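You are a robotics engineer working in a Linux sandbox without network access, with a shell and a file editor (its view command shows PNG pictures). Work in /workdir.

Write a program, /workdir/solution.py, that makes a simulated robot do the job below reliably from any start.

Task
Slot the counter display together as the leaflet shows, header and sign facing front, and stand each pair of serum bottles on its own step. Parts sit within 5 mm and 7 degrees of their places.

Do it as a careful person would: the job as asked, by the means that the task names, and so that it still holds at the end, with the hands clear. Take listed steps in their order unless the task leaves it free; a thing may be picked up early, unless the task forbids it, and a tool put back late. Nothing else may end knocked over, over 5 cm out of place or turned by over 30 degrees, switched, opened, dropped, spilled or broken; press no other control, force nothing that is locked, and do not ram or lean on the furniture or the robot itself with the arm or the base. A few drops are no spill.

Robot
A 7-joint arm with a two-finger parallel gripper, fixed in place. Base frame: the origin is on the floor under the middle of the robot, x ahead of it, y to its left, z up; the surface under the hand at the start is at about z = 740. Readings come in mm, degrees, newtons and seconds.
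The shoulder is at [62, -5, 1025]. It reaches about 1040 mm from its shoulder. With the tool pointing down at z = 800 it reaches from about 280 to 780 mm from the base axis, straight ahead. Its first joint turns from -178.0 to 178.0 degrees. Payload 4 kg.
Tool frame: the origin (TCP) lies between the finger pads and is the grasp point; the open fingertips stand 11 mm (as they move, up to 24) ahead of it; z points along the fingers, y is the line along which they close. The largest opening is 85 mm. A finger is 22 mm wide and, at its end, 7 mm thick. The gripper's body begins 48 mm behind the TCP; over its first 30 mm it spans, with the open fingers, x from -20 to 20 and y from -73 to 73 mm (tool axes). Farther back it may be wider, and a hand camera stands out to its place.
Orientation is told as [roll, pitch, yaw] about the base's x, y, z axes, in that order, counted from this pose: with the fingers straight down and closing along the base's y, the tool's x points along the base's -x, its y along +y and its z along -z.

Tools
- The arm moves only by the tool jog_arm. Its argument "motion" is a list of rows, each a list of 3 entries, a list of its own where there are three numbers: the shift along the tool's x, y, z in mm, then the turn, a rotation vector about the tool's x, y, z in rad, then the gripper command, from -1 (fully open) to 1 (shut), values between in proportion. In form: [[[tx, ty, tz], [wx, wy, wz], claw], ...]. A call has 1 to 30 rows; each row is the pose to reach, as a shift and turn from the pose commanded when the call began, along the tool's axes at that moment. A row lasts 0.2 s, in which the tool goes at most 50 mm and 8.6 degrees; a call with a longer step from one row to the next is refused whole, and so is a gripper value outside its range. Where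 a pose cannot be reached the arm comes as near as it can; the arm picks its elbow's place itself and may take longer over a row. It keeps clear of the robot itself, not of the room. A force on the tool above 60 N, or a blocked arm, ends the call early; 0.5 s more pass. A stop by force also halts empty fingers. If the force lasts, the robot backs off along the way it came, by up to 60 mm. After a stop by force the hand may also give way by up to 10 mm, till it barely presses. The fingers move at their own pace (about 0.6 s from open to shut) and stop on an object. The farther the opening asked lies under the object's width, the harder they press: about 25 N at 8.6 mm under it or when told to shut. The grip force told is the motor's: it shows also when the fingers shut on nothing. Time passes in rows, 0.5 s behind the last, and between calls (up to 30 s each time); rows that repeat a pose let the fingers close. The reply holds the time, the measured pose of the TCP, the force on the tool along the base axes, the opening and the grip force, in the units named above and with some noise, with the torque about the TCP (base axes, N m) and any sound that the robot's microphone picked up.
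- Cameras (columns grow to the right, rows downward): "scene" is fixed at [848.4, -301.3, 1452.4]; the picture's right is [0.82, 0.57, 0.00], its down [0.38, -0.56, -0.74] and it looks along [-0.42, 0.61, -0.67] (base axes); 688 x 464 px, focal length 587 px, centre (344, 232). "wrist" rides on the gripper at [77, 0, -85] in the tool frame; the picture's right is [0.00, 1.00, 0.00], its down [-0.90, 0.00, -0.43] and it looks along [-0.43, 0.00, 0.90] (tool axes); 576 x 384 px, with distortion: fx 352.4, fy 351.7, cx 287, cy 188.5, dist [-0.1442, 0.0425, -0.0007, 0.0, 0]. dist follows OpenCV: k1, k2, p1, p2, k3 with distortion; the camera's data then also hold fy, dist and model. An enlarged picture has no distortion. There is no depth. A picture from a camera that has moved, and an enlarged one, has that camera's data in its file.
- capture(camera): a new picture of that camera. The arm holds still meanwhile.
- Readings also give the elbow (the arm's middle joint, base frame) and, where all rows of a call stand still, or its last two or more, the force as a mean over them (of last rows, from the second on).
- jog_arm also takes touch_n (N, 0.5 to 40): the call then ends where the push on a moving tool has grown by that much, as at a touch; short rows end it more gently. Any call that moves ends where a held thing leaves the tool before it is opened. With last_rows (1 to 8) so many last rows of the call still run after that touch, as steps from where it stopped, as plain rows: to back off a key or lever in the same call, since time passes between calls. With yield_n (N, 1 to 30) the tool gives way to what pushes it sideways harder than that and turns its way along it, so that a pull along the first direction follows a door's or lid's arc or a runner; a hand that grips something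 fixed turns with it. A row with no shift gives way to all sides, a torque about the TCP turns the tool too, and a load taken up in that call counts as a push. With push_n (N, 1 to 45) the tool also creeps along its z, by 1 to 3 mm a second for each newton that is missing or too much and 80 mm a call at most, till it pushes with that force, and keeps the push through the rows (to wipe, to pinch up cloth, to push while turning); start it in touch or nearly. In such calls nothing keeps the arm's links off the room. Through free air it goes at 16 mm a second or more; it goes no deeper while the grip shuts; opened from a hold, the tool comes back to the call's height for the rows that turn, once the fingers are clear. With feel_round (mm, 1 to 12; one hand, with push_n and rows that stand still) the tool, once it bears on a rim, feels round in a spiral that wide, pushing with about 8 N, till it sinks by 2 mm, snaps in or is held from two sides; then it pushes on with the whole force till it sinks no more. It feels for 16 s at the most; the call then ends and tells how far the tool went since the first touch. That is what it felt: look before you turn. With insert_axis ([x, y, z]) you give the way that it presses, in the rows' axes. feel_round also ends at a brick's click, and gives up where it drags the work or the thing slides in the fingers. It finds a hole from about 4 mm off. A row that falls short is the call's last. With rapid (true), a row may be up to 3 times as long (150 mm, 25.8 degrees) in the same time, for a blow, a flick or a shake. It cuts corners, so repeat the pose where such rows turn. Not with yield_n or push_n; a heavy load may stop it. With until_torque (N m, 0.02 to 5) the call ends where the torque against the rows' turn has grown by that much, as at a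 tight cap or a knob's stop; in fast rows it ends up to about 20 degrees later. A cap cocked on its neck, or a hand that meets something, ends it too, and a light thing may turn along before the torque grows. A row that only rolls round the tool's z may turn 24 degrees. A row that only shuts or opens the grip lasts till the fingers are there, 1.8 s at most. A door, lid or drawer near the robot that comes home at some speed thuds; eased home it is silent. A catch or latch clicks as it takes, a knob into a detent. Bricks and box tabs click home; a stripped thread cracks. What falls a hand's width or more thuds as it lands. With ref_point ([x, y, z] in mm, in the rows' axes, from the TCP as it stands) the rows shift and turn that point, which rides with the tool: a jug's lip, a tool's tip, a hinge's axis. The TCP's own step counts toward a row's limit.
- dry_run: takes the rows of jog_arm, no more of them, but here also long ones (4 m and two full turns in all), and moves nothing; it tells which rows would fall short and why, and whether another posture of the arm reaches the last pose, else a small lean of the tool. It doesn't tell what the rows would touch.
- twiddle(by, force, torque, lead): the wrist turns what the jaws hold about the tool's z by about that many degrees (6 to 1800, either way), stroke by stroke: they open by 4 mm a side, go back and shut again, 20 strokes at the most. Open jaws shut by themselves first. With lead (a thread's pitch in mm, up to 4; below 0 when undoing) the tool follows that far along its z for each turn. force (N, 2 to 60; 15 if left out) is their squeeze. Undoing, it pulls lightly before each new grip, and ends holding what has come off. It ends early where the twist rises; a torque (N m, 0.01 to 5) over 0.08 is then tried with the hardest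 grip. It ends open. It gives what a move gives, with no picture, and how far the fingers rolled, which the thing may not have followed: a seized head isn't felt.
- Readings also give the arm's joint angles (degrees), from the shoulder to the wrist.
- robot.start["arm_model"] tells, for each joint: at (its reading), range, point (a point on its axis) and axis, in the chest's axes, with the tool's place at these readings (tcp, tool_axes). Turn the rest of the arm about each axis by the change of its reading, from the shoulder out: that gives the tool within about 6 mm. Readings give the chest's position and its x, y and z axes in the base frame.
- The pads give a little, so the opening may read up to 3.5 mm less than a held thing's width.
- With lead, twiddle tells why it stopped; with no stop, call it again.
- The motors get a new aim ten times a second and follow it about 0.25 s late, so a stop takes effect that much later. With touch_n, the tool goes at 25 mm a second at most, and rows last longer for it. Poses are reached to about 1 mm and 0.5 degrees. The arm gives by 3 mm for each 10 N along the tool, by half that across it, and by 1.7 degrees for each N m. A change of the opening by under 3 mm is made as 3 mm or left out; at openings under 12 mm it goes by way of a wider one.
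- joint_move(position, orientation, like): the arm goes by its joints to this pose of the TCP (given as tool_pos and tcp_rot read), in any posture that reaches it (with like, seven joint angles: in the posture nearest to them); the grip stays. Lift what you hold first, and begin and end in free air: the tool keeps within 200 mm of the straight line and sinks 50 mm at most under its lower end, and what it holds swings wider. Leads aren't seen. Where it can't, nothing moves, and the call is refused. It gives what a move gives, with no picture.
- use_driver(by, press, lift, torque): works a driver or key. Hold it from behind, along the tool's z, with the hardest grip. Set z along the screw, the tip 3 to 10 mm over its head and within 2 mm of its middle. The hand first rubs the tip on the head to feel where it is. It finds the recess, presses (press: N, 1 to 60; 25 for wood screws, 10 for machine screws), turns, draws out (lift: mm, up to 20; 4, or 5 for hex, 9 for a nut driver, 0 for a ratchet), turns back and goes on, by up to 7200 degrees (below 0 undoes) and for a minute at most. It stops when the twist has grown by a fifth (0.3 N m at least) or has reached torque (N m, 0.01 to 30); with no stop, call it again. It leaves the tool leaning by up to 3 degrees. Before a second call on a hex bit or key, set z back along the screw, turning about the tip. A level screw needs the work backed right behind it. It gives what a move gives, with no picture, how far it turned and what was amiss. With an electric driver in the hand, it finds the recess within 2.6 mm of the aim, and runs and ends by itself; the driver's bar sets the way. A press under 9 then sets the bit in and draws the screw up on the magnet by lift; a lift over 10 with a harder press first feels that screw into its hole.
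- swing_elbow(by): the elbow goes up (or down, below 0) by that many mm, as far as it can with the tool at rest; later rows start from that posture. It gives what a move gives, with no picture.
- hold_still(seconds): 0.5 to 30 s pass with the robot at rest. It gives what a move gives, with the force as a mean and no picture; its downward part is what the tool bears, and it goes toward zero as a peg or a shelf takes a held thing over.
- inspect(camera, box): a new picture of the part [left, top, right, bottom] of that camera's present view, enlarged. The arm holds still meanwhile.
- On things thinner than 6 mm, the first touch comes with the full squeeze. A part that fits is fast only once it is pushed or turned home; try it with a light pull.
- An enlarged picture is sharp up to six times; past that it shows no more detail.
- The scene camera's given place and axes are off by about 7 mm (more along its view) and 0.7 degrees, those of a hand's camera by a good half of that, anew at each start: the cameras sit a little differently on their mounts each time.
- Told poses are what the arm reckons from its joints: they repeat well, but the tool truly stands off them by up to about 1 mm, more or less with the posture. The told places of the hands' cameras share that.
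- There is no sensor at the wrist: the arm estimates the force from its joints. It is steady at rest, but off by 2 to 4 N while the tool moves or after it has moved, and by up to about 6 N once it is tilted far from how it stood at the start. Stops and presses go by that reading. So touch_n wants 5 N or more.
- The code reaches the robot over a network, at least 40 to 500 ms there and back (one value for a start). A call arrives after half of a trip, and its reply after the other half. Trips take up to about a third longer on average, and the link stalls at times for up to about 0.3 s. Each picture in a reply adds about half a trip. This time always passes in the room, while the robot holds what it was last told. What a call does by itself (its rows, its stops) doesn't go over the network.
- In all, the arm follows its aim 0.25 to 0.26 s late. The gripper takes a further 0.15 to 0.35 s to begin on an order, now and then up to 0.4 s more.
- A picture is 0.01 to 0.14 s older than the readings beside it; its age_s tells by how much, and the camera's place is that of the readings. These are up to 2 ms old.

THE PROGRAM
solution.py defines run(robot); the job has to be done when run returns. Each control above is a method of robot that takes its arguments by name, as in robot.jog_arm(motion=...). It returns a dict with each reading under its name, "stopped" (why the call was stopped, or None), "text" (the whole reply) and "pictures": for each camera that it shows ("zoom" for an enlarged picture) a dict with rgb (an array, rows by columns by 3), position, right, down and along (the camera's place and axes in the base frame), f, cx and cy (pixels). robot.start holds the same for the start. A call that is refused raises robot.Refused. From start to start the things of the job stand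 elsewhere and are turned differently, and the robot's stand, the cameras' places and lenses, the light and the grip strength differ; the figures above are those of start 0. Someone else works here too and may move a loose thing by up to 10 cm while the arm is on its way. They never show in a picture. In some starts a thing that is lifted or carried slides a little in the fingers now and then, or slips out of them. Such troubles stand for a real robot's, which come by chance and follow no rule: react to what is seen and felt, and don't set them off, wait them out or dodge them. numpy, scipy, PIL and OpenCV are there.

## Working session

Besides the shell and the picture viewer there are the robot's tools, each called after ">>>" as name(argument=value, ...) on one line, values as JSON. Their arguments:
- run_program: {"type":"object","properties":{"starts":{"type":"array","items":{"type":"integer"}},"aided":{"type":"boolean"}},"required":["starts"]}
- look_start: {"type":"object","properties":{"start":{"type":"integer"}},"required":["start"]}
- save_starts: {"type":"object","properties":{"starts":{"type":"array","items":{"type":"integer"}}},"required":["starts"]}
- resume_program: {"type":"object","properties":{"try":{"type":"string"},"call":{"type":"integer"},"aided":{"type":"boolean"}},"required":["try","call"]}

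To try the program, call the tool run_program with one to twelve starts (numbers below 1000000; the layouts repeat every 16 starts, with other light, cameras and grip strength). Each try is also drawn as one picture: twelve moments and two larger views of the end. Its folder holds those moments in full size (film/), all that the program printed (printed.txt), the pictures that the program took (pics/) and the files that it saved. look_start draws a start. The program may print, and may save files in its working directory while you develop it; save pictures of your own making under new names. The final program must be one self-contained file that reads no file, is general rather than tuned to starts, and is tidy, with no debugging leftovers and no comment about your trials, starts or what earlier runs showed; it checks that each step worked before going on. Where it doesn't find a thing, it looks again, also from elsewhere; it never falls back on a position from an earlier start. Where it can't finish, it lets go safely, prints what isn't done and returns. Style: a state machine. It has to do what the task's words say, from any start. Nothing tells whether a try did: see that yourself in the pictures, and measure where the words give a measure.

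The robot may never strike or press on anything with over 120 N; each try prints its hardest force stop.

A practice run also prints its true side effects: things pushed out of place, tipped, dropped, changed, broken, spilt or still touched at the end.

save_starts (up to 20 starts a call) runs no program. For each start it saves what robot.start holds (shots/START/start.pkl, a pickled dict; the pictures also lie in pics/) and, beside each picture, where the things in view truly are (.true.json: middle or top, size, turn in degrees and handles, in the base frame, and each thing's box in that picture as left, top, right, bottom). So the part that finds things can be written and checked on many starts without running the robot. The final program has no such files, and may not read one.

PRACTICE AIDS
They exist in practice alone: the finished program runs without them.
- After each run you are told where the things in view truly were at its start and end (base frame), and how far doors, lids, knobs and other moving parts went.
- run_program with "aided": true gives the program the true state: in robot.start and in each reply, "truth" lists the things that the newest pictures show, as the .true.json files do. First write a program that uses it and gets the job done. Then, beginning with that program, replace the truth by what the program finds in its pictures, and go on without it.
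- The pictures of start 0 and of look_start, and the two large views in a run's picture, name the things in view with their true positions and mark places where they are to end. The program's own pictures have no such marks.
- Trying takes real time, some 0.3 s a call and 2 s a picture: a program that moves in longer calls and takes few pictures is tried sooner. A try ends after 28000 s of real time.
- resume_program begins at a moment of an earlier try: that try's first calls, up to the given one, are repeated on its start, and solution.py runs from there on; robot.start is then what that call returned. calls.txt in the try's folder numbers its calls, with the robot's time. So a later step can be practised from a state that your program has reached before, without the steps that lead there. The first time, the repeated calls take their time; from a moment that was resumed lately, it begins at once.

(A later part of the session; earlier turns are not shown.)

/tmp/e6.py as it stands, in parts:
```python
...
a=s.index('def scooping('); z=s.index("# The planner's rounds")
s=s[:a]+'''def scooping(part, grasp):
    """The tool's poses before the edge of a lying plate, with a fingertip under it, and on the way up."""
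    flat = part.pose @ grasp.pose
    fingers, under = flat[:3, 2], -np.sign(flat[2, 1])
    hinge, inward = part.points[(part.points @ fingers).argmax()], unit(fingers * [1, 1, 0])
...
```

View /workdir/view/end057.png

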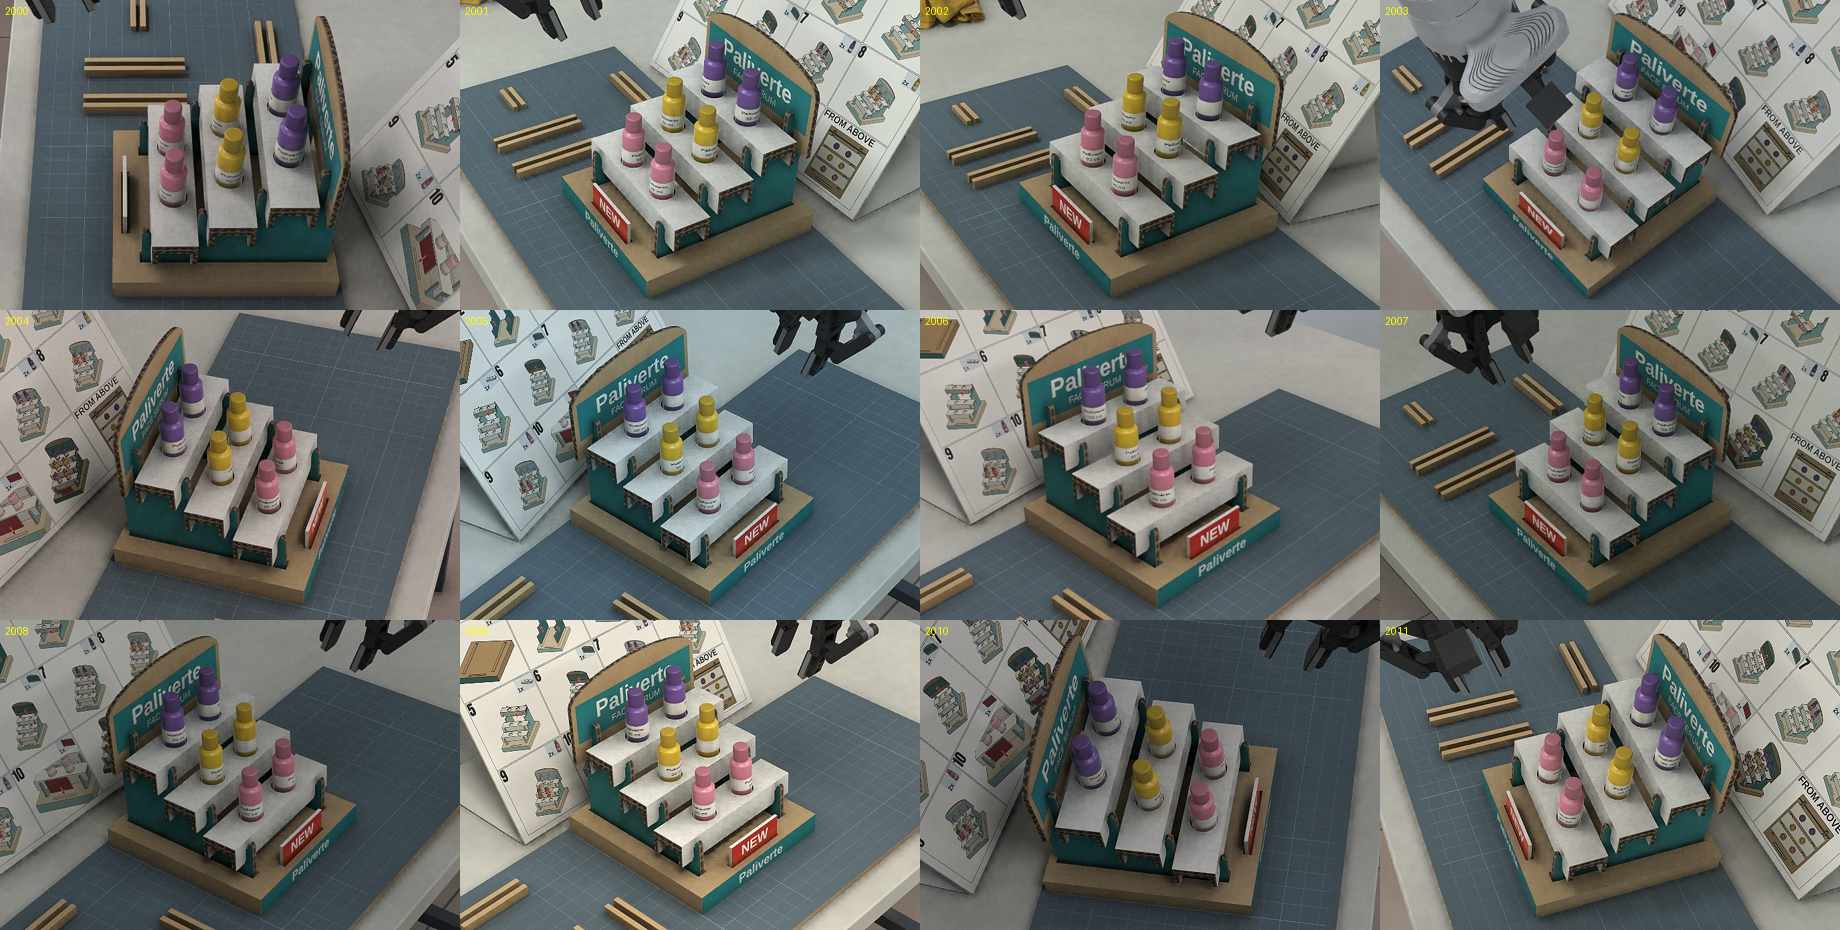

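>>> run_program(starts=[2012,2013,2014,2015], aided=false)

```text
start 2012: the program ran to its end; ended at 513 s after 272 calls; force stops 0; side effects: none; picture: runs/058_start2012/film.png
truly, at the start (base frame, mm): display side middle [419.0, 433.0, 824.0], turned -45.0 degrees; display side middle [376.0, 475.0, 824.0], turned -45.0 degrees; display step middle [818.0, 252.0, 763.0], turned -45.0 degrees; serum bottle middle [549.0, 211.0, 782.0], turned 156.0 degrees; serum bottle middle [419.0, 337.0, 782.0], turned -121.0 degrees; display step middle [762.0, 196.0, 763.0], turned -45.0 degrees; serum bottle middle [640.0, 124.0, 782.0], turned -106.0 degrees; serum bottle middle [494.0, 245.0, 782.0], turned -45.0 degrees; display step middle [705.0, 139.0, 763.0], turned -45.0 degrees; serum bottle middle [453.0, 286.0, 782.0], turned -70.0 degrees; serum bottle middle [576.0, 163.0, 782.0], turned 5.0 degrees; display header middle [468.0, 610.0, 800.0], turned -45.0 degrees; display sign middle [313.0, 546.0, 769.0], turned -45.0 degrees; display work board middle [564.0, 351.0, 750.0], turned -45.0 degrees; display plinth middle [593.0, 380.0, 761.0], turned -45.0 degrees
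truly, at the end (base frame, mm): display side middle [649.0, 340.0, 830.0], turned -45.0 degrees; display side middle [550.0, 439.0, 830.0], turned -45.0 degrees; display step middle [857.0, 279.0, 759.0], turned -49.0 degrees; serum bottle middle [549.0, 211.0, 782.0], turned 156.0 degrees; serum bottle middle [419.0, 337.0, 782.0], turned -121.0 degrees; display step middle [594.0, 383.0, 837.0], turned -45.0 degrees; serum bottle middle [640.0, 124.0, 782.0], turned -106.0 degrees; serum bottle middle [493.0, 245.0, 782.0], turned -45.0 degrees; display step middle [556.0, 346.0, 807.0], turned -45.0 degrees; serum bottle middle [452.0, 286.0, 782.0], turned -70.0 degrees; serum bottle middle [575.0, 163.0, 782.0], turned 5.0 degrees; display header middle [468.0, 609.0, 800.0], turned -45.0 degrees; display sign middle [313.0, 546.0, 769.0], turned -45.0 degrees; display work board middle [564.0, 351.0, 750.0], turned -45.0 degrees; display plinth middle [593.0, 382.0, 761.0], turned -45.0 degrees
Stopped: too many looks for a way to take the top step
Not done: top step, header, left purple bottle, right purple bottle, left yellow bottle, right yellow bottle, left pink bottle, right pink bottle, sign

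start 2013: the program ran to its end; ended at 526 s after 357 calls; force stops 0; side effects: none; picture: runs/058_start2013/film.png
truly, at the start (base frame, mm): display side middle [206.0, 503.0, 824.0], turned -45.0 degrees; display side middle [164.0, 546.0, 824.0], turned -45.0 degrees; display step middle [606.0, 323.0, 763.0], turned -45.0 degrees; serum bottle middle [341.0, 281.0, 782.0], turned 108.0 degrees; serum bottle middle [199.0, 397.0, 782.0], turned -95.0 degrees; display step middle [549.0, 267.0, 763.0], turned -45.0 degrees; serum bottle middle [404.0, 192.0, 782.0], turned 30.0 degrees; serum bottle middle [282.0, 330.0, 782.0], turned -7.0 degrees; display step middle [493.0, 210.0, 763.0], turned -45.0 degrees; serum bottle middle [248.0, 375.0, 782.0], turned 91.0 degrees; serum bottle middle [363.0, 233.0, 782.0], turned 5.0 degrees; display header middle [256.0, 680.0, 800.0], turned -45.0 degrees; display sign middle [100.0, 617.0, 769.0], turned -45.0 degrees
truly, at the end (base frame, mm): display side middle [439.0, 407.0, 830.0], turned -45.0 degrees; display side middle [341.0, 507.0, 830.0], turned -45.0 degrees; display step middle [422.0, 488.0, 867.0], turned 135.0 degrees; serum bottle middle [324.0, 437.0, 850.0], turned 125.0 degrees; serum bottle middle [369.0, 391.0, 850.0], turned -126.0 degrees; display step middle [385.0, 451.0, 837.0], turned 135.0 degrees; serum bottle middle [361.0, 473.0, 880.0], turned 54.0 degrees; serum bottle middle [407.0, 428.0, 880.0], turned -24.0 degrees; display step middle [346.0, 414.0, 807.0], turned 135.0 degrees; serum bottle middle [445.0, 466.0, 910.0], turned 76.0 degrees; serum bottle middle [400.0, 512.0, 910.0], turned 15.0 degrees; display header middle [446.0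, 513.0, 912.0], turned -45.0 degrees; display sign middle [313.0, 382.0, 781.0], turned -45.0 degrees; display work board middle [352.0, 423.0, 750.0], turned -45.0 degrees; display plinth middle [383.0, 450.0, 761.0], turned -45.0 degrees
The display stands complete.

start 2014: the program ran to its end; ended at 664 s after 404 calls; force stops 0; side effects: none; picture: runs/058_start2014/film.png
truly, at the start (base frame, mm): display side middle [277.0, 574.0, 824.0], turned -45.0 degrees; display side middle [235.0, 617.0, 824.0], turned -45.0 degrees; display step middle [677.0, 394.0, 763.0], turned -45.0 degrees; serum bottle middle [393.0, 345.0, 782.0], turned -20.0 degrees; serum bottle middle [257.0, 493.0, 782.0], turned 98.0 degrees; display step middle [620.0, 337.0, 763.0], turned -45.0 degrees; serum bottle middle [475.0, 263.0, 782.0], turned 30.0 degrees; serum bottle middle [352.0, 386.0, 782.0], turned -45.0 degrees; display step middle [564.0, 281.0, 763.0], turned -45.0 degrees; serum bottle middle [311.0, 427.0, 782.0], turned -70.0 degrees; serum bottle middle [438.0, 291.0, 782.0], turned 114.0 degrees; display header middle [327.0, 751.0, 800.0], turned -45.0 degrees; display sign middle [171.0, 687.0, 769.0], turned -45.0 degrees; display work board middle [422.0, 493.0, 750.0], turned -45.0 degrees; display plinth middle [451.0, 522.0, 761.0], turned -45.0 degrees
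truly, at the end (base frame, mm): display side middle [512.0, 479.0, 830.0], turned -45.0 degrees; display side middle [412.0, 578.0, 830.0], turned -45.0 degrees; display step middle [494.0, 560.0, 867.0], turned 135.0 degrees; serum bottle middle [397.0, 508.0, 850.0], turned -14.0 degrees; serum bottle middle [443.0, 463.0, 850.0], turned 70.0 degrees; display step middle [456.0, 523.0, 837.0], turned 135.0 degrees; serum bottle middle [479.0, 501.0, 880.0], turned 43.0 degrees; serum bottle middle [434.0, 545.0, 880.0], turned -44.0 degrees; display step middle [420.0, 485.0, 807.0], turned 135.0 degrees; serum bottle middle [516.0, 537.0, 910.0], turned -89.0 degrees; serum bottle middle [471.0, 582.0, 910.0], turned 174.0 degrees; display header middle [519.0, 585.0, 912.0], turned -45.0 degrees; display sign middle [386.0, 453.0, 781.0], turned -45.0 degrees; display work board middle [423.0, 494.0, 750.0], turned -45.0 degrees; display plinth middle [455.0, 522.0, 761.0], turned -45.0 degrees
The display stands complete.

start 2015: the program ran to its end; ended at 571 s after 360 calls; force stops 0; side effects: none; picture: runs/058_start2015/film.png
truly, at the start (base frame, mm): display side middle [383.0, 397.0, 824.0], turned -45.0 degrees; display side middle [341.0, 440.0, 824.0], turned -45.0 degrees; display step middle [783.0, 217.0, 763.0], turned -45.0 degrees; serum bottle middle [502.0, 184.0, 782.0], turned -126.0 degrees; serum bottle middle [376.0, 291.0, 782.0], turned -95.0 degrees; display step middle [726.0, 161.0, 763.0], turned -45.0 degrees; serum bottle middle [598.0, 97.0, 782.0], turned -76.0 degrees; serum bottle middle [458.0, 209.0, 782.0], turned -45.0 degrees; display step middle [670.0, 104.0, 763.0], turned -45.0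 degrees; serum bottle middle [417.0, 250.0, 782.0], turned -70.0 degrees; serum bottle middle [540.0, 127.0, 782.0], turned 5.0 degrees; display header middle [433.0, 574.0, 800.0], turned -45.0 degrees; display sign middle [277.0, 511.0, 769.0], turned -45.0 degrees; display plinth middle [557.0, 345.0, 761.0], turned -45.0 degrees; display work board middle [528.0, 316.0, 750.0], turned -45.0 degrees; display leaflet middle [757.0, 521.0, 873.0], turned -46.0 degrees
truly, at the end (base frame, mm): display side middle [614.0, 303.0, 830.0], turned -45.0 degrees; display side middle [515.0, 402.0, 830.0], turned -45.0 degrees; display step middle [596.0, 384.0, 867.0], turned -45.0 degrees; serum bottle middle [542.0, 286.0, 850.0], turned -117.0 degrees; serum bottle middle [498.0, 331.0, 850.0], turned -121.0 degrees; display step middle [558.0, 347.0, 837.0], turned -45.0 degrees; serum bottle middle [581.0, 324.0, 880.0], turned -58.0 degrees; serum bottle middle [535.0, 370.0, 880.0], turned -26.0 degrees; display step middle [521.0, 309.0, 807.0], turned -45.0 degrees; serum bottle middle [573.0, 407.0, 910.0], turned -60.0 degrees; serum bottle middle [618.0, 363.0, 910.0], turned 38.0 degrees; display header middle [621.0, 408.0, 912.0], turned -45.0 degrees; display sign middle [489.0, 277.0, 781.0], turned -45.0 degrees; display work board middle [528.0, 316.0, 750.0], turned -45.0 degrees; display plinth middle [558.0, 346.0, 761.0], turned -45.0 degrees
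The display stands complete.
```

```bash
cd /workdir && for s in $(seq 2000 2011); do echo -n "$s: "; ls runs/057_start$s/pics/*.png | wc -l; done; awk '{print $4}' runs/057_start2000/calls.txt | sort | uniq -c; grep -v -E "^[0-9]+ [0-9.]+ s [a-z_]+$" runs/057_start2000/calls.txt | head; ls runs/057_start2000/pics/*.png | xargs -n1 basename | tr '\n' ' ' | sed 's/.png//g'
```

```text
2000: 156
2001: 122
2002: 120
2003: 107
2004: 109
2005: 107
2006: 115
2007: 107
2008: 116
2009: 110
2010: 127
2011: 114
     90 capture
     64 inspect
    344 jog_arm
      1 joint_move
000_scene 000_wrist 005_wrist 007_wrist 010_wrist 012_wrist 015_wrist 018_wrist 020_wrist 023_wrist 024_zoom 026_zoom 030_wrist 032_zoom 039_wrist 046_wrist 047_zoom 057_wrist 058_zoom 062_wrist 063_zoom 070_wrist 077_wrist 078_zoom 088_wrist 089_zoom 093_wrist 094_zoom 101_wrist 107_wrist 108_zoom 117_wrist 118_zoom 122_wrist 123_zoom 130_wrist 136_wrist 137_zoom 146_wrist 147_zoom 151_wrist 152_zoom 158_wrist 164_wrist 165_zoom 174_wrist 175_zoom 179_wrist 180_zoom 186_wrist 192_wrist 193_zoom 201_wrist 202_zoom 206_wrist 207_zoom 213_wrist 219_wrist 220_zoom 229_wrist 230_zoom 233_wrist 234_zoom 240_wrist 246_wrist 247_zoom 255_wrist 256_zoom 260_wrist 261_zoom 267_wrist 273_wrist 274_zoom 282_wrist 283_zoom 286_wrist 287_zoom 294_wrist 299_wrist 300_zoom 309_wrist 310_zoom 313_wrist 314_zoom 320_wrist 326_wrist 327_zoom 335_wrist 336_zoom 339_wrist 340_zoom 347_wrist 352_wrist 353_zoom 361_wrist 362_zoom 366_wrist 367_zoom 373_wrist 378_wrist 379_zoom 381_wrist 382_zoom 384_wrist 385_zoom 394_wrist 395_zoom 398_wrist 399_zoom 405_wrist 411_wrist 412_zoom 414_wrist 415_zoom 423_wrist 424_zoom 427_wrist 428_zoom 435_wrist 440_wrist 441_zoom 443_wrist 444_zoom 446_wrist 447_zoom 456_wrist 457_zoom 460_wrist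 461_zoom 467_wrist 472_wrist 473_zoom 475_wrist 476_zoom 485_wrist 486_zoom 489_wrist 490_zoom 496_wrist 501_wrist 502_zoom 505_wrist 506_zoom 514_wrist 515_zoom 518_wrist 519_zoom 525_wrist 530_wrist 531_zoom 540_wrist 541_zoom 544_wrist 546_wrist 548_wrist 549_zoom 
```

```bash
cd /workdir; cmp solution.py tools/final_055.py.txt && echo same; ls runs/058_start2012/pics/*.png | xargs -n1 basename | tr '\n' ' ' | sed 's/.png//g'; echo; cat tools/rp.py | head -70; cat tools/devhook.py | head -80
```

```text
same
000_scene 000_wrist 005_wrist 007_wrist 009_wrist 012_wrist 014_wrist 016_wrist 019_wrist 021_wrist 022_zoom 024_zoom 028_wrist 029_zoom 036_wrist 043_wrist 044_zoom 055_wrist 056_zoom 060_wrist 061_zoom 068_wrist 074_wrist 075_zoom 084_wrist 085_zoom 089_wrist 090_zoom 097_wrist 103_wrist 104_zoom 113_wrist 114_zoom 118_wrist 119_zoom 126_wrist 136_wrist 139_wrist 141_wrist 142_zoom 143_zoom 147_wrist 148_zoom 154_wrist 160_wrist 161_zoom 170_wrist 171_zoom 175_wrist 176_zoom 182_wrist 192_wrist 194_wrist 196_wrist 197_zoom 198_zoom 202_wrist 203_zoom 209_wrist 218_wrist 220_wrist 222_wrist 223_zoom 224_zoom 228_wrist 229_zoom 235_wrist 245_wrist 247_wrist 249_wrist 250_zoom 251_zoom 255_wrist 256_zoom 262_wrist 272_wrist 274_wrist 276_wrist 277_zoom 278_zoom 282_wrist 284_wrist 286_wrist 287_zoom 288_zoom 291_wrist 293_wrist 296_wrist 297_zoom 298_zoom 301_wrist 303_wrist 305_wrist 306_zoom 307_zoom 
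"""Offline replay helpers: r=Run('013_start4'); job=r.job(call[,state]); r.view(job,call)."""
import sys,glob,pickle,types,time,os
sys.path.insert(0,'/workdir/tools'); import build
S=types.ModuleType('S'); sys.modules['S']=S; exec(compile(build.source(True),'/workdir/solution.py','exec'),S.__dict__)
globals().update({k:v for k,v in S.__dict__.items() if not k.startswith('__')})
from PIL import Image
np.set_printoptions(suppress=True,precision=2,linewidth=170)
class Diverged(Exception): pass
class Run:
    Refused=type('Refused',(Exception,),{})
    def __init__(s,name):
        s.d=glob.glob(f'/workdir/runs/{name}*')[0] if '_' not in name else f'/workdir/runs/{name}'
        s.rec=pickle.load(open(s.d+'/calls.pkl','rb')); s.n=0
        s.snaps=pickle.load(open(s.d+'/snaps.pkl','rb')) if os.path.exists(s.d+'/snaps.pkl') else []
        fs=sorted(glob.glob(s.d+'/pics/*.png'),key=lambda f:int(os.path.basename(f).split('_')[0]))
        calls=[n for n,c in enumerate(s.rec) if n and c[2] and c[2]['pictures']]
        s.files={n:[f] for n,f in zip(calls[::-1],fs[::-1])}; s.files[0]=fs[:2]
        s.start=s.reply(0)
    def reply(s,n):
        r=dict(s.rec[n][2]); P={}
        for k,p in r['pictures'].items():
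            f=[q for q in s.files.get(n,[]) if q.endswith(k+'.png')]
            P[k]={**p,'rgb':np.array(Image.open(f[0]).convert('RGB')) if f else np.full((464,688,3) if k=='scene' else (384,576,3),128,np.uint8)}
        r['pictures']=P; return r
    def take(s,kind):
        """next recorded reply of this kind; moves may be split differently"""
        if kind=='jog_arm':
            if s.n+1<len(s.rec) and s.rec[s.n+1][0]==kind: s.n+=1
            return s.reply(max(k for k in range(s.n+1) if s.rec[k][0] in('jog_arm','start')))
        s.n+=1
        while s.rec[s.n][0]=='jog_arm': s.n+=1; s.cur.arm.reading=s.reply(s.n-1)
        if s.rec[s.n][0]!=kind: raise Diverged((s.n,kind))
        return s.reply(s.n)
    def jog_arm(s,**k): return s.take('jog_arm')
    def capture(s,**k): return s.take('capture')
    def inspect(s,**k): return s.take('inspect')
    def job(s,call=0,state=None):
        job=s.cur=Job(s); s.n=call
        if call or state: restore(job,[q for q in s.snaps if q[0]==call and state in(None,q[1])][0][2])
        return job
    def view(s,job,n):
        job.arm.reading=s.reply(max(k for k in range(n+1) if s.rec[k][0] in('jog_arm','start') and s.rec[k][2]))
        (k,p),=s.reply(n)['pictures'].items()
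        return job.eyes.view(p,'wrist' if k=='wrist' else 'scene')
    def truth(s,n): return s.rec[n][2].get('truth')
def overlay(view,bodies,others=Solids(),s=1,hand=True):
    im=cv2.resize(np.clip(view.image*view.camera.gains*1.2,0,255).astype(np.uint8),None,fx=s,fy=s,interpolation=cv2.INTER_CUBIC)
    if hand:
        cs,_=cv2.findContours(cv2.resize((~view.clear[CUT]).astype(np.uint8),None,fx=s,fy=s),cv2.RETR_LIST,cv2.CHAIN_APPROX_NONE); cv2.drawContours(im,cs,-1,(255,0,255),1)
    for b in bodies:
        m=match_edges(b.shape,b.pose,view,Solids.join([others]+[o.solids for o in bodies if o is not b]),1.2)
        if m is None: continue
        ok=(m[4]>.25)&(abs(m[2])<.5+2*m[3])
        for p,o in zip(view.project(m[0]),ok): cv2.circle(im,tuple(np.round(((p+.5)*s-.5)*16).astype(int)),14,(0,255,0) if o else (255,0,0),-1,cv2.LINE_AA,4)
    return im
def sheet(ims,cols,name='a'):
    w=max(i.shape[1] for i in ims);h=max(i.shape[0] for i in ims); M=Image.new('RGB',(w*cols,h*((len(ims)+cols-1)//cols)))
    for k,i in enumerate(ims): M.paste(Image.fromarray(i),(w*(k%cols),h*(k//cols)))
    M.save(f'/workdir/view/{name}.png')
import pickle as _pk, time as _tm, traceback as _tb, io as _io, base64 as _b64, zlib as _zl
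_SHAPES={s.name:s for s in [PLINTH,SIDE,STEP,HEADER,SIGN,*BOTTLES,RACKS[SIDE]]}
class _P(_pk.Pickler):
    def persistent_id(s,o):
        if isinstance(o,Shape): return ('shape',o.name)
        if isinstance(o,Spot):
            for k,q in enumerate(SEATS):
                if q is o: return ('seat',k)
        if isinstance(o,type) and globals().get(o.__name__) is o and o.__module__==Job.__module__: return ('cls',o.__name__)
class _U(_pk.Unpickler):
    def persistent_load(s,p): return _SHAPES[p[1]] if p[0]=='shape' else SEATS[p[1]] if p[0]=='seat' else globals()[p[1]]
def snapshot(job):
    d={k:v for k,v in job.__dict__.items() if k not in('robot','arm','eyes','planner','state') and not callable(v)}
    f=_io.BytesIO(); _P(f).dump((d,{k:c.__dict__ for k,c in job.eyes.cameras.items()},job.arm.claw,{k:v for k,v in job.arm.reading.items() if k not in('pictures','truth','text')})); return f.getvalue()
def restore(job,blob):
    d,cams,claw,reading=_U(_io.BytesIO(blob)).load(); job.__dict__.update(d)
    if job.bench and isinstance(job.bench.racks,Solids):
        b=job.bench; parts=b.parts; b.racks=[]; b.parts=[h for k,h in enumerate(b.homes) if h.shape is not HEADER or abs(h.pose[:3,0]@b.frame[:3,0])>.9]; b.note_homes(); b.parts=parts; b.refusals=set(); job.clues=[]
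    job.__dict__.setdefault('in_doubt',False)
    if job.origin is None and job.plan: job.origin=job.plan.source
    if job.bench: job.bench.__dict__.setdefault('surroundings',SURROUNDINGS.at(job.bench.frame))
    if job.bench:
        if not isinstance(job.bench.__dict__.get('traces'),dict):
            old=job.bench.__dict__.get('traces',[]); job.bench.traces={}
            for q in old: job.bench.traces.setdefault(q.shape,[]).append(q.pose)
        if job.held: job.bench.traces.setdefault(job.plan.part.shape,[job.plan.part.pose])
        for r,h in zip(job.bench.racks,[h for h in job.bench.homes if h.shape in RACKS]): r.shape=RACKS[h.shape]
    job.arm.claw=claw; job.arm.reading=reading
    for k,c in cams.items(): job.eyes.cameras[k].__dict__.update(c)
class _Spy:
    def __init__(s,robot,log,start=None):
        s.r=robot; s.start=start or robot.start; s.Refused=robot.Refused; s.rec=[('start',{},s.strip(s.start))]; s.log=log; s.truth=robot.start.get('truth',[]); s.clock=0; s.snaps=[]
    def strip(s,r): return {**r,'pictures':{k:{a:b for a,b in p.items() if a!='rgb'} for k,p in r.get('pictures',{}).items()}}
    def __getattr__(s,n):
        def f(**k):
            try: r=getattr(s.r,n)(**k)
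            except s.Refused as e: s.log('   REFUSED',e); s.rec.append((n,k,None)); raise
            s.rec.append((n,k,s.strip(r))); s.clock=r.get('clock',s.clock)
            if r.get('truth'): s.truth=r['truth']
            ex=[l for l in r['text'].split('\n') if l.startswith('heard')]
            if r['stopped'] and not (k.get('touch_n')==TOUCH and 'as much as was ask' in r['stopped']) or ex: s.log('   !',len(s.rec)-1,str(r['stopped'])[:70],ex,'F',r.get('ft_force'),'w',r.get('width'))
            return r
        return f
_fo=fit_one; _LAST=[None]
def fit_one(*a,**k):
    _LAST[0]=_fo(*a,**k); return _LAST[0]
def instrument(job,spy,log):
    f1=lambda v:'('+' '.join(f'{x:.1f}' for x in np.ravel(v))+')'
    def terr(b):
        T=[t for t in spy.truth if b.shape.name.split()[-1] in t['name']]
        if not T: return ''
        t=min(T,key=lambda t:norm(t['centre']-place(b.pose))); R=turn(Z,45)[:3,:3]
        return f" err{f1(R@(place(b.pose)-t['centre']))} tilt {angle(b.pose[:3,2],Z):.0f}/{t['tilt']}"
    last={}
    fu=Bench.follow_up
    def follow_up(self,*a,**k):
        last['fits']=fu(self,*a,**k); return last['fits']
    Bench.follow_up=follow_up
    def wrap_(name):
        h=getattr(job,name)
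        def g():
            t=_tm.process_time(); n0=len(spy.rec)-1; h0=job.held; nxt=None
            spy.snaps.append((n0,name,snapshot(job)))
            if UNTIL and name=='approach' and job.seat.name.endswith(tuple(UNTIL.split(','))) and job.bench.at_home(job.plan.part): return State.STOP
            try:
                if name=='carry': forced_drop(job,log)
                nxt=h(); return nxt
            finally:
                x=''; b=job.bench; p=job.plan
                try:
                    fs=lambda q: f" fit {last['fits'][q].seen:.0f}/{last['fits'][q].support:.2f}"
                    if name in('survey','search','review') and b: x='missing '+str([s.name for s in b.missing()])+' '+' '.join(f"{q.shape.name[:4]}{f1(apply(inv(b.frame),place(q.pose)))}t{angle(q.pose[:3,2],Z):.0f}" for q in b.parts if name=='search' and (not any(b.occupant(s,4.5,5.5) is q for s in SEATS)) and not any(norm(place(q.pose)-place(hm.pose))<4 for hm in b.homes))+terr(b.plinth)
                    if name=='choose' and nxt is State.APPROACH: x=f"{job.seat.name} cost {p.cost:.1f} to '{p.target.name}' lean {job.planner.held_over(p.source,p.grasp,p.source.depth)[1]} {job.planner.held_over(p.target,p.grasp,p.target.depth)[1]} tilt {angle((p.source.pose@p.grasp.pose)[:3,2],-Z):.0f} {angle((p.target.pose@p.grasp.pose)[:3,2],-Z):.0f} w{p.grasp.width}{'s'*p.grasp.skims}"+('' if p.target.name else f" at{f1(apply(inv(b.frame),place(p.target.pose)))}t{angle(p.target.pose[:3,2],Z):.0f}")
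                    if name=='approach': x=fs(p.part)+terr(p.part)
                    if name=='grasp': x=f'w {job.arm.width}'+(' scoop' if p.grasp.scoop else f' look {_LAST[0].seen:.0f}/{_LAST[0].support:.2f}/{_LAST[0].least:.2f}')
                    if name=='aim' and job.held: x=f"slip{f1(offset(np.eye(4),inv(job.held.pose)@h0.pose))}"+fs(p.part)+terr(p.part)+' | base'+fs(b.plinth)+terr(b.plinth)
                    if name=='insert' and job.held: x=f"stops {[round(float(c[2]['tool_pos'][2]-place(job.planner.held_over(p.target,job.held,0)[0])[2]),1) for c in spy.rec[n0+1:] if c[2] and c[2]['stopped']]} left {place(job.arm.pose)[2]-place(job.planner.held_over(p.target,job.held,0)[0])[2]:.1f} F{f1(job.arm.reading['ft_force'])} probes {len(job.probes)}"
                    if name=='verify': m=misfit(p.part.shape,p.part.pose,b.seat_pose(job.seat) if p.target.name else p.target.pose); x=f"misfit{f1(m[0])} {m[1]:.1f}"+fs(p.part)+terr(p.part)
                except Exception as e: x='logerr '+repr(e)
                if name not in('carry','release','lift') or nxt is None: log(f"{n0} {spy.clock:.0f}s {name}>{nxt.name.lower() if nxt else 'EXC'} {x}"+(f" cpu{_tm.process_time()-t:.0f}" if _tm.process_time()-t>8 else ''))
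```

View /workdir/runs/058_start2012/film.png

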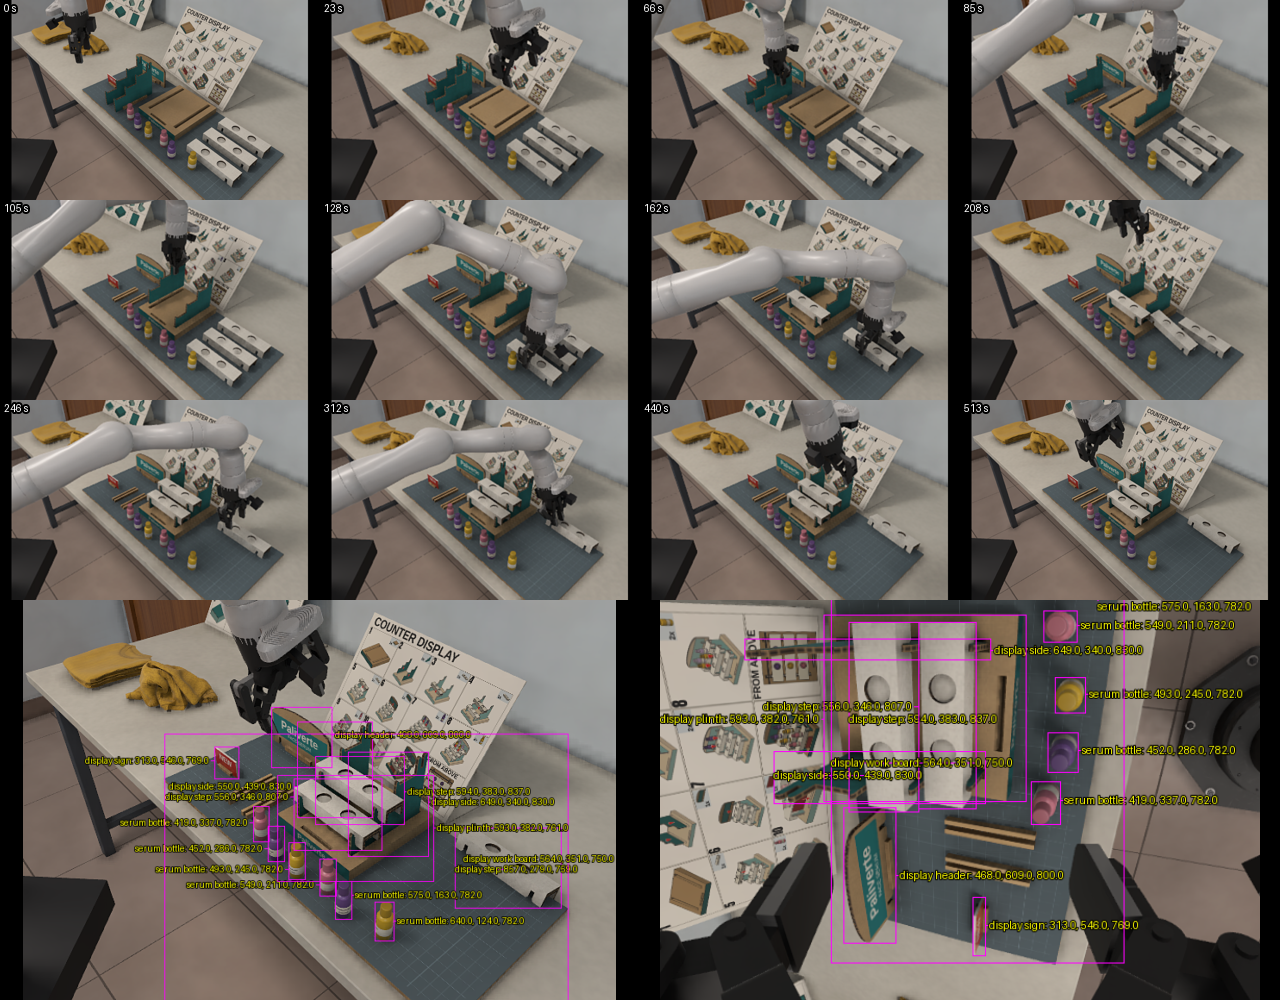

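```bash
cd /workdir && python - <<'EOF'
from PIL import Image, ImageDraw
N='126_wrist 143_zoom 182_wrist 198_zoom 203_zoom 209_wrist 224_zoom 229_zoom 235_wrist 251_zoom 256_zoom 262_wrist 278_zoom 284_wrist 286_wrist 305_wrist'.split()
W,H=460,310
M=Image.new('RGB',(W*4,H*4))
for i,n in enumerate(N):
    im=Image.open(f'runs/058_start2012/pics/{n}.png').convert('RGB').resize((W,H)); ImageDraw.Draw(im).text((5,5),n,fill=(255,255,0))
    M.paste(im,(i%4*W,i//4*H))
M.save('view/a.png')
EOF
sed -n 108,128p runs/058_start2012/calls.txt | tr '\n' ';'; echo; sed -n 160,245p runs/058_start2012/calls.txt | tr '\n' ';'; sed -n 81,140p tools/devhook.py; cat tools/lg.py
```

```text
108 165.0 s jog_arm;109 166.0 s jog_arm;110 168.9 s jog_arm;111 170.2 s jog_arm;112 172.0 s jog_arm;113 175.7 s jog_arm;114 177.9 s jog_arm;115 178.0 s capture;116 181.3 s jog_arm;117 181.4 s capture;118 184.7 s jog_arm;119 184.8 s capture;120 185.0 s inspect;121 185.2 s inspect;122 207.5 s jog_arm;123 212.1 s jog_arm;124 212.3 s capture;125 212.5 s inspect;126 213.7 s jog_arm;127 215.8 s jog_arm;128 216.7 s jog_arm;
160 258.0 s jog_arm;161 259.2 s jog_arm;162 261.2 s jog_arm;163 264.1 s jog_arm;164 266.8 s jog_arm;165 267.0 s capture;166 270.2 s jog_arm;167 270.4 s capture;168 272.3 s jog_arm;169 272.4 s capture;170 272.6 s inspect;171 272.8 s inspect;172 295.0 s jog_arm;173 300.0 s jog_arm;174 300.1 s capture;175 300.3 s inspect;176 301.4 s jog_arm;177 303.4 s jog_arm;178 304.3 s jog_arm;179 305.1 s jog_arm;180 305.9 s jog_arm;181 306.0 s capture;182 306.9 s jog_arm;183 308.7 s jog_arm;184 310.4 s jog_arm;185 312.1 s jog_arm;186 313.9 s jog_arm;187 317.2 s jog_arm;188 319.2 s jog_arm;189 319.3 s capture;190 322.7 s jog_arm;191 322.8 s capture;192 324.7 s jog_arm;193 324.8 s capture;194 325.0 s inspect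;195 325.1 s inspect;196 353.1 s jog_arm;197 357.8 s jog_arm;198 357.9 s capture;199 358.1 s inspect;200 359.2 s jog_arm;201 361.4 s jog_arm;202 362.1 s jog_arm;203 362.9 s jog_arm;204 363.7 s jog_arm;205 363.8 s capture;206 364.7 s jog_arm;207 367.4 s jog_arm;208 370.1 s jog_arm;209 371.3 s jog_arm;210 372.5 s jog_arm;211 374.3 s jog_arm;212 379.1 s jog_arm;213 381.1 s jog_arm;214 381.2 s capture;215 384.5 s jog_arm;216 384.6 s capture;217 387.9 s jog_arm;218 388.1 s capture;219 388.2 s inspect;220 388.4 s inspect;221 415.1 s jog_arm;222 419.8 s jog_arm;223 419.9 s capture;224 420.1 s inspect;225 421.1 s jog_arm;226 423.2 s jog_arm;227 424.0 s jog_arm;228 424.8 s jog_arm;229 425.6 s jog_arm;230 425.8 s capture;231 426.6 s jog_arm;232 428.6 s jog_arm;233 431.4 s jog_arm;234 432.6 s jog_arm;235 433.8 s jog_arm;236 435.6 s jog_arm;237 440.1 s jog_arm;238 441.9 s jog_arm;239 442.0 s capture;240 445.2 s jog_arm;241 445.4 s capture;242 448.6 s jog_arm;243 448.8 s capture;244 448.9 s inspect;245 449.1 s inspect;        setattr(job,name,g)
    for s in State:
        if s is not State.STOP: wrap_(s.name.lower())
DROP=None
def forced_drop(job,log):
    """DROP = (salt, {word: chance}): lets go part way along the route, once a seat."""
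    if not DROP or job.counts['forced '+job.seat.name]: return
    job.counts['forced '+job.seat.name]+=1
    rng=np.random.default_rng([DROP[0],SEATS.index(job.seat),int(abs(job.robot.start['tool_pos'][0])*10)])
    if rng.random()>max([p for w,p in DROP[1].items() if w in job.seat.name],default=0): return
    t=job.plan.target; pts=np.r_[hand_points(round(job.arm.width)),apply(inv(job.held.pose),job.plan.part.shape.points)]
    poses,rooms=job.planner.route(job.planner.held_over(t,job.held,t.depth+HOVER)[0],pts,job.bench.obstacles())
    share=rng.random()**1.3; n=max(1,int(share*len(poses))); job.move(poses[:n],np.clip(rooms[:n]/35,.3,.8))
    log(f'   DROP {job.seat.name} share {share:.2f} at',np.round(apply(inv(job.bench.frame),place(job.arm.pose@inv(job.held.pose)))))
    job.arm.grip(job.held.width+9); raise Interrupted
def blank(start):
    for k,p in start['pictures'].items(): p['rgb']=np.full((464,688,3) if k=='scene' else (384,576,3),128,np.uint8)
    return start
RESUME=None
UNTIL=None
def run(robot):
    out=open('log.txt','w')
    def log(*a): print(*a,file=out,flush=True)
    start=None
    if RESUME: start,n0,name,blob,_=min(_pk.loads(_zl.decompress(_b64.b64decode(RESUME))),key=lambda c:norm(np.array(c[4])-robot.start['tool_pos'])); blank(start)
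    spy=_Spy(robot,log,start)
    try:
        job=Job(spy)
        if RESUME:
            restore(job,blob); spy.rec+=[('skip',{},None)]*n0; job.state=State[name.upper()]
        instrument(job,spy,log); job.run()
    except Exception: log(_tb.format_exc()); print('crash')
    finally: _pk.dump(spy.rec,open('calls.pkl','wb')); _pk.dump(spy.snaps,open('snaps.pkl','wb'))
"""lg.py RUNPREFIX: only the unusual lines of each log, and the end state against the truth."""
import sys,glob,re,pickle,numpy as np
NORMAL={'survey>choose','choose>approach','approach>grasp','grasp>carry','grasp>lift','aim>insert','insert>release','verify>choose','choose>review','review>stop'}
for d in sorted(glob.glob(f'/workdir/runs/{sys.argv[1]}*'),key=lambda d:int(d.split('start')[1])):
    L=open(d+'/log.txt').read().split('\n'); print('==',d.split('/')[-1],'layout',int(d.split('start')[1])%16,L[-2].split()[1] if len(L)>1 and len(L[-2].split())>1 else '',open(d+'/printed.txt').read().strip()[:200])
    seat=''; n=0
    for l in L:
        w=l.split()
        if not w: continue
        m=re.search(r'choose>approach (.*?) cost',l)
        if m: seat=m.group(1)
        odd=len(w)<3 or w[2] not in NORMAL or "missing ['" in l or "to ''" in l
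        m=re.search(r'slip\(([^)]*)\)',l)
        if m and max(map(abs,map(float,m.group(1).split())))>3.5: odd=True
        m=re.search(r'misfit\(([^)]*)\) ([\d.]+)',l)
        if m and (np.linalg.norm(list(map(float,m.group(1).split())))>3 or float(m.group(2))>3): odd=True
        m=re.search(r'fit (\d+)/([\d.]+)',l)
        if m and float(m.group(2))<(.4 if 'bottle' in seat else .55): odd=True
        if odd:
            n+=1
            if n<=int(sys.argv[2] if len(sys.argv)>2 else 14): print('  ',seat[:12].ljust(12),l[:175])
    try:
        rec=pickle.load(open(d+'/calls.pkl','rb')); T=[c[2]['truth'] for c in rec if c[2] and c[2].get('truth') and any('plinth' in t['name'] for t in c[2]['truth'])][-1]
        pl=[t for t in T if 'plinth' in t['name']][0]; yk=[k for k in pl if k.startswith(('turn','yaw'))][0]; a=np.radians(pl[yk]); R=np.array([[np.cos(a),np.sin(a),0],[-np.sin(a),np.cos(a),0],[0,0,1]])
        W=[('side',x,9.3,69) for x in(70,-70)]+[('step',0,-52.3+53*k,46+30*k) for k in range(3)]+[('header',0,88.5,151),('sign',0,-97.7,20)]+[('bottle',x,-52.3+53*k,89+30*k) for k in range(3) for x in(32,-32)]
        E=[]
        for nm,*p in W:
            c=[(np.linalg.norm(R@(np.array(t['centre'])-pl['centre'])-p),t) for t in T if nm in t['name']]
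            e,t=min(c,key=lambda c:c[0],default=(99,dict(tilt=0,**{yk:pl[yk]}))); y=0 if nm=='bottle' else abs((t[yk]-pl[yk]+180)%360-180); y=min(y,180-y) if nm=='step' else y
            E.append((nm,e,max(t['tilt'],y)))
        print('   END worst mm %s %.1f, deg %s %.0f'%(*max(E,key=lambda e:e[1])[:2],*max(E,key=lambda e:e[2])[::2]))
    except Exception as e: print('   END ?',repr(e))
```

View /workdir/view/a.png

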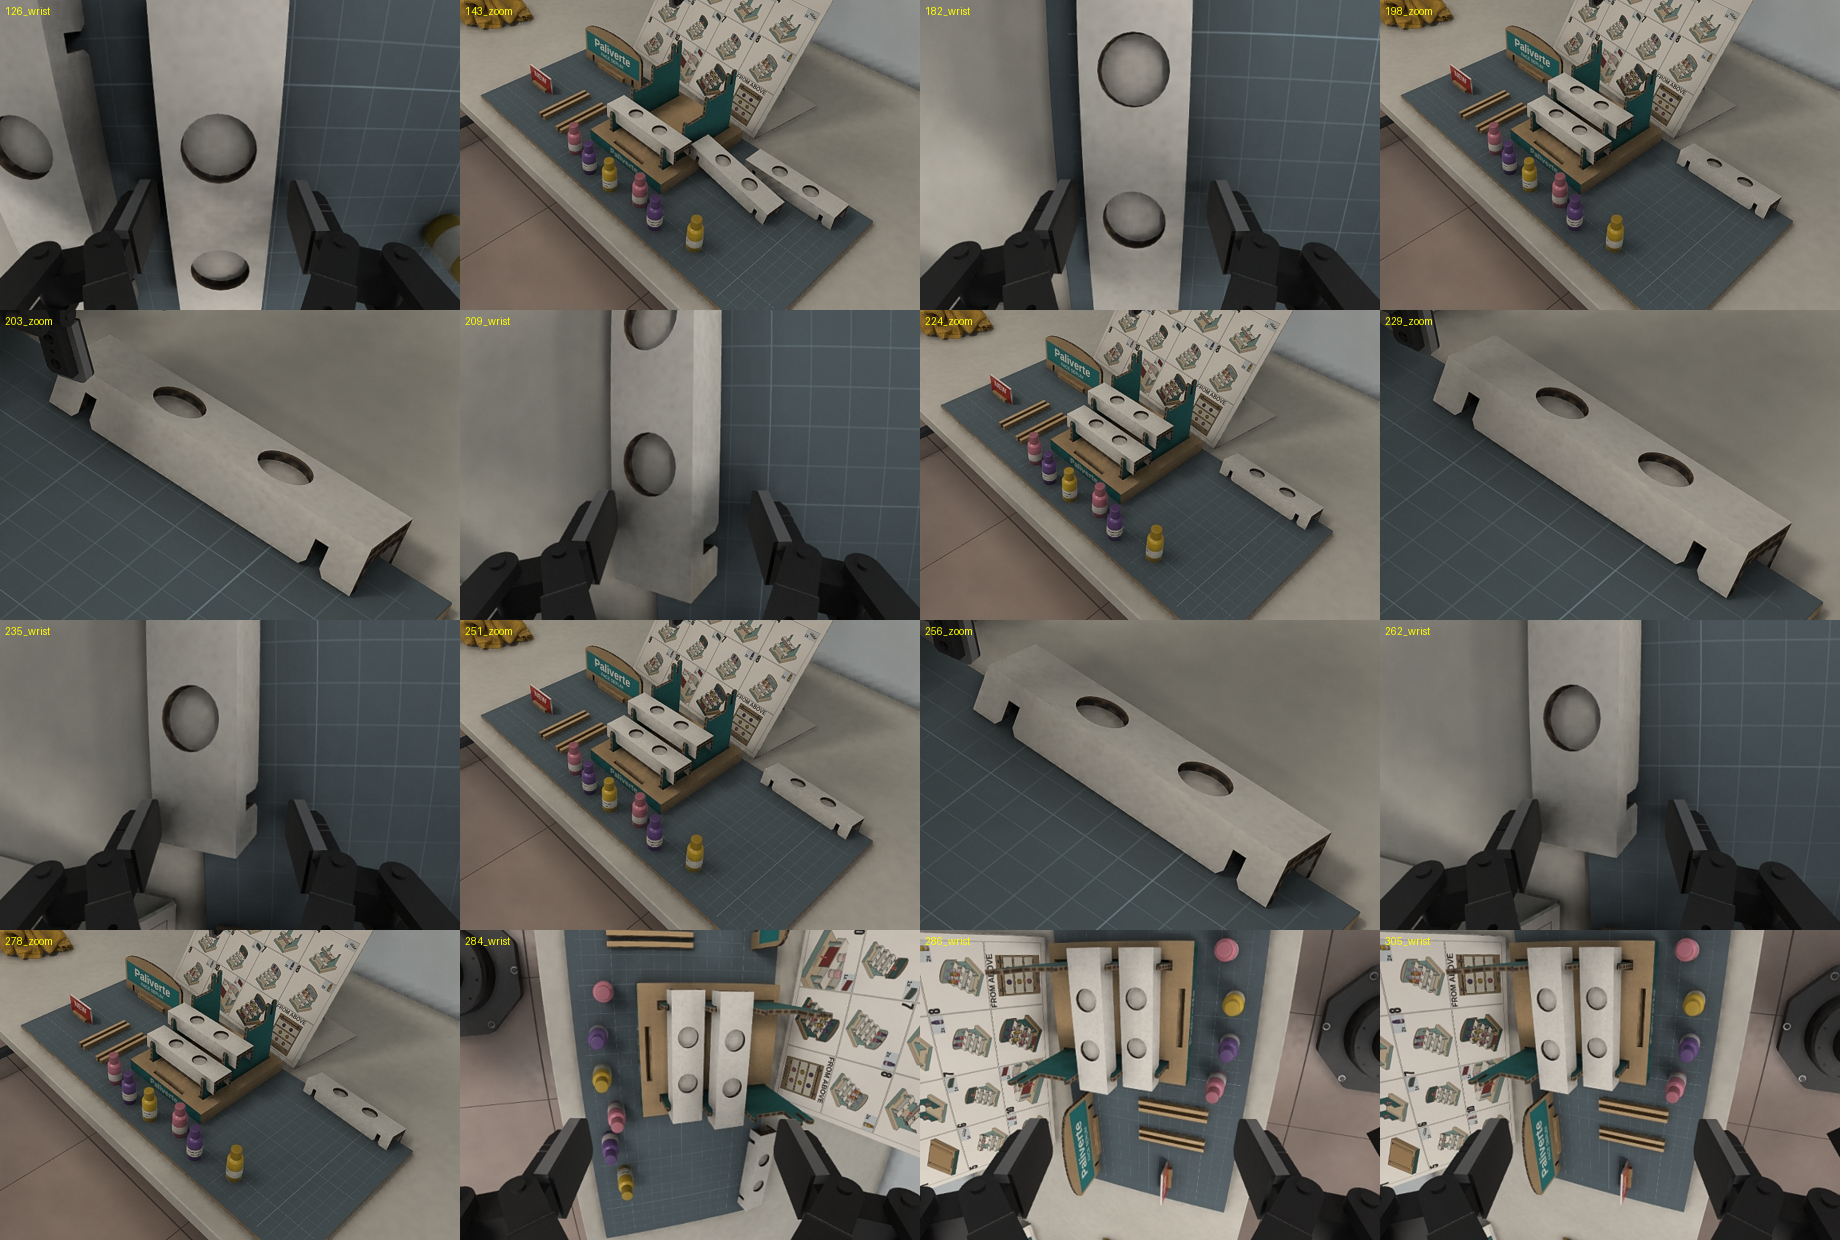

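```bash
cd /workdir && python tools/build.py dev && grep -c "DROP=None" solution.py; grep -n "^DROP\|^UNTIL" solution.py; cat tools/build.py
```

```text
1
2403:DROP=None
2419:UNTIL=None
"""build.py [dev] [RUN:CALL[:STATE] ...]: dev adds the hook; RUN:CALL embeds snapshots for resume_program."""
import sys,re,glob,pickle,zlib,base64,os
def source(dev):
    out=''
    for p in sorted(glob.glob('/workdir/src/[a-f]_*.py'))+['/workdir/tools/devhook.py']*dev:
        s=re.sub(r'\Afrom [a-z]_\w+ import \*\n\n\n','',open(p).read())
        out+=(s if not out else '\n\n'+s)
    return out
if __name__=='__main__':
    out=source(len(sys.argv)>1); cases=[]
    for a in sys.argv[2:]:
        run,call,*st=a.split(':'); d=f'/workdir/runs/{run}'; rec=pickle.load(open(d+'/calls.pkl','rb'))
        s=[s for s in pickle.load(open(d+'/snaps.pkl','rb')) if s[0]==int(call)][0]
        pos=[c[2]['tool_pos'] for c in rec[:s[0]+1] if c[2] and 'tool_pos' in c[2]][-1]
        cases.append((rec[0][2],s[0],st[0] if st else s[1],s[2],pos))
    if cases: out=out.replace('RESUME=None','RESUME=%r'%base64.b64encode(zlib.compress(pickle.dumps(cases))))
    if os.environ.get('UNTIL'): out=out.replace('UNTIL=None','UNTIL=%r'%os.environ['UNTIL'])
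    if os.environ.get('DROP'): out=out.replace('DROP=None','DROP=%s'%os.environ['DROP'])
    open('/workdir/solution.py','w').write(out)
```

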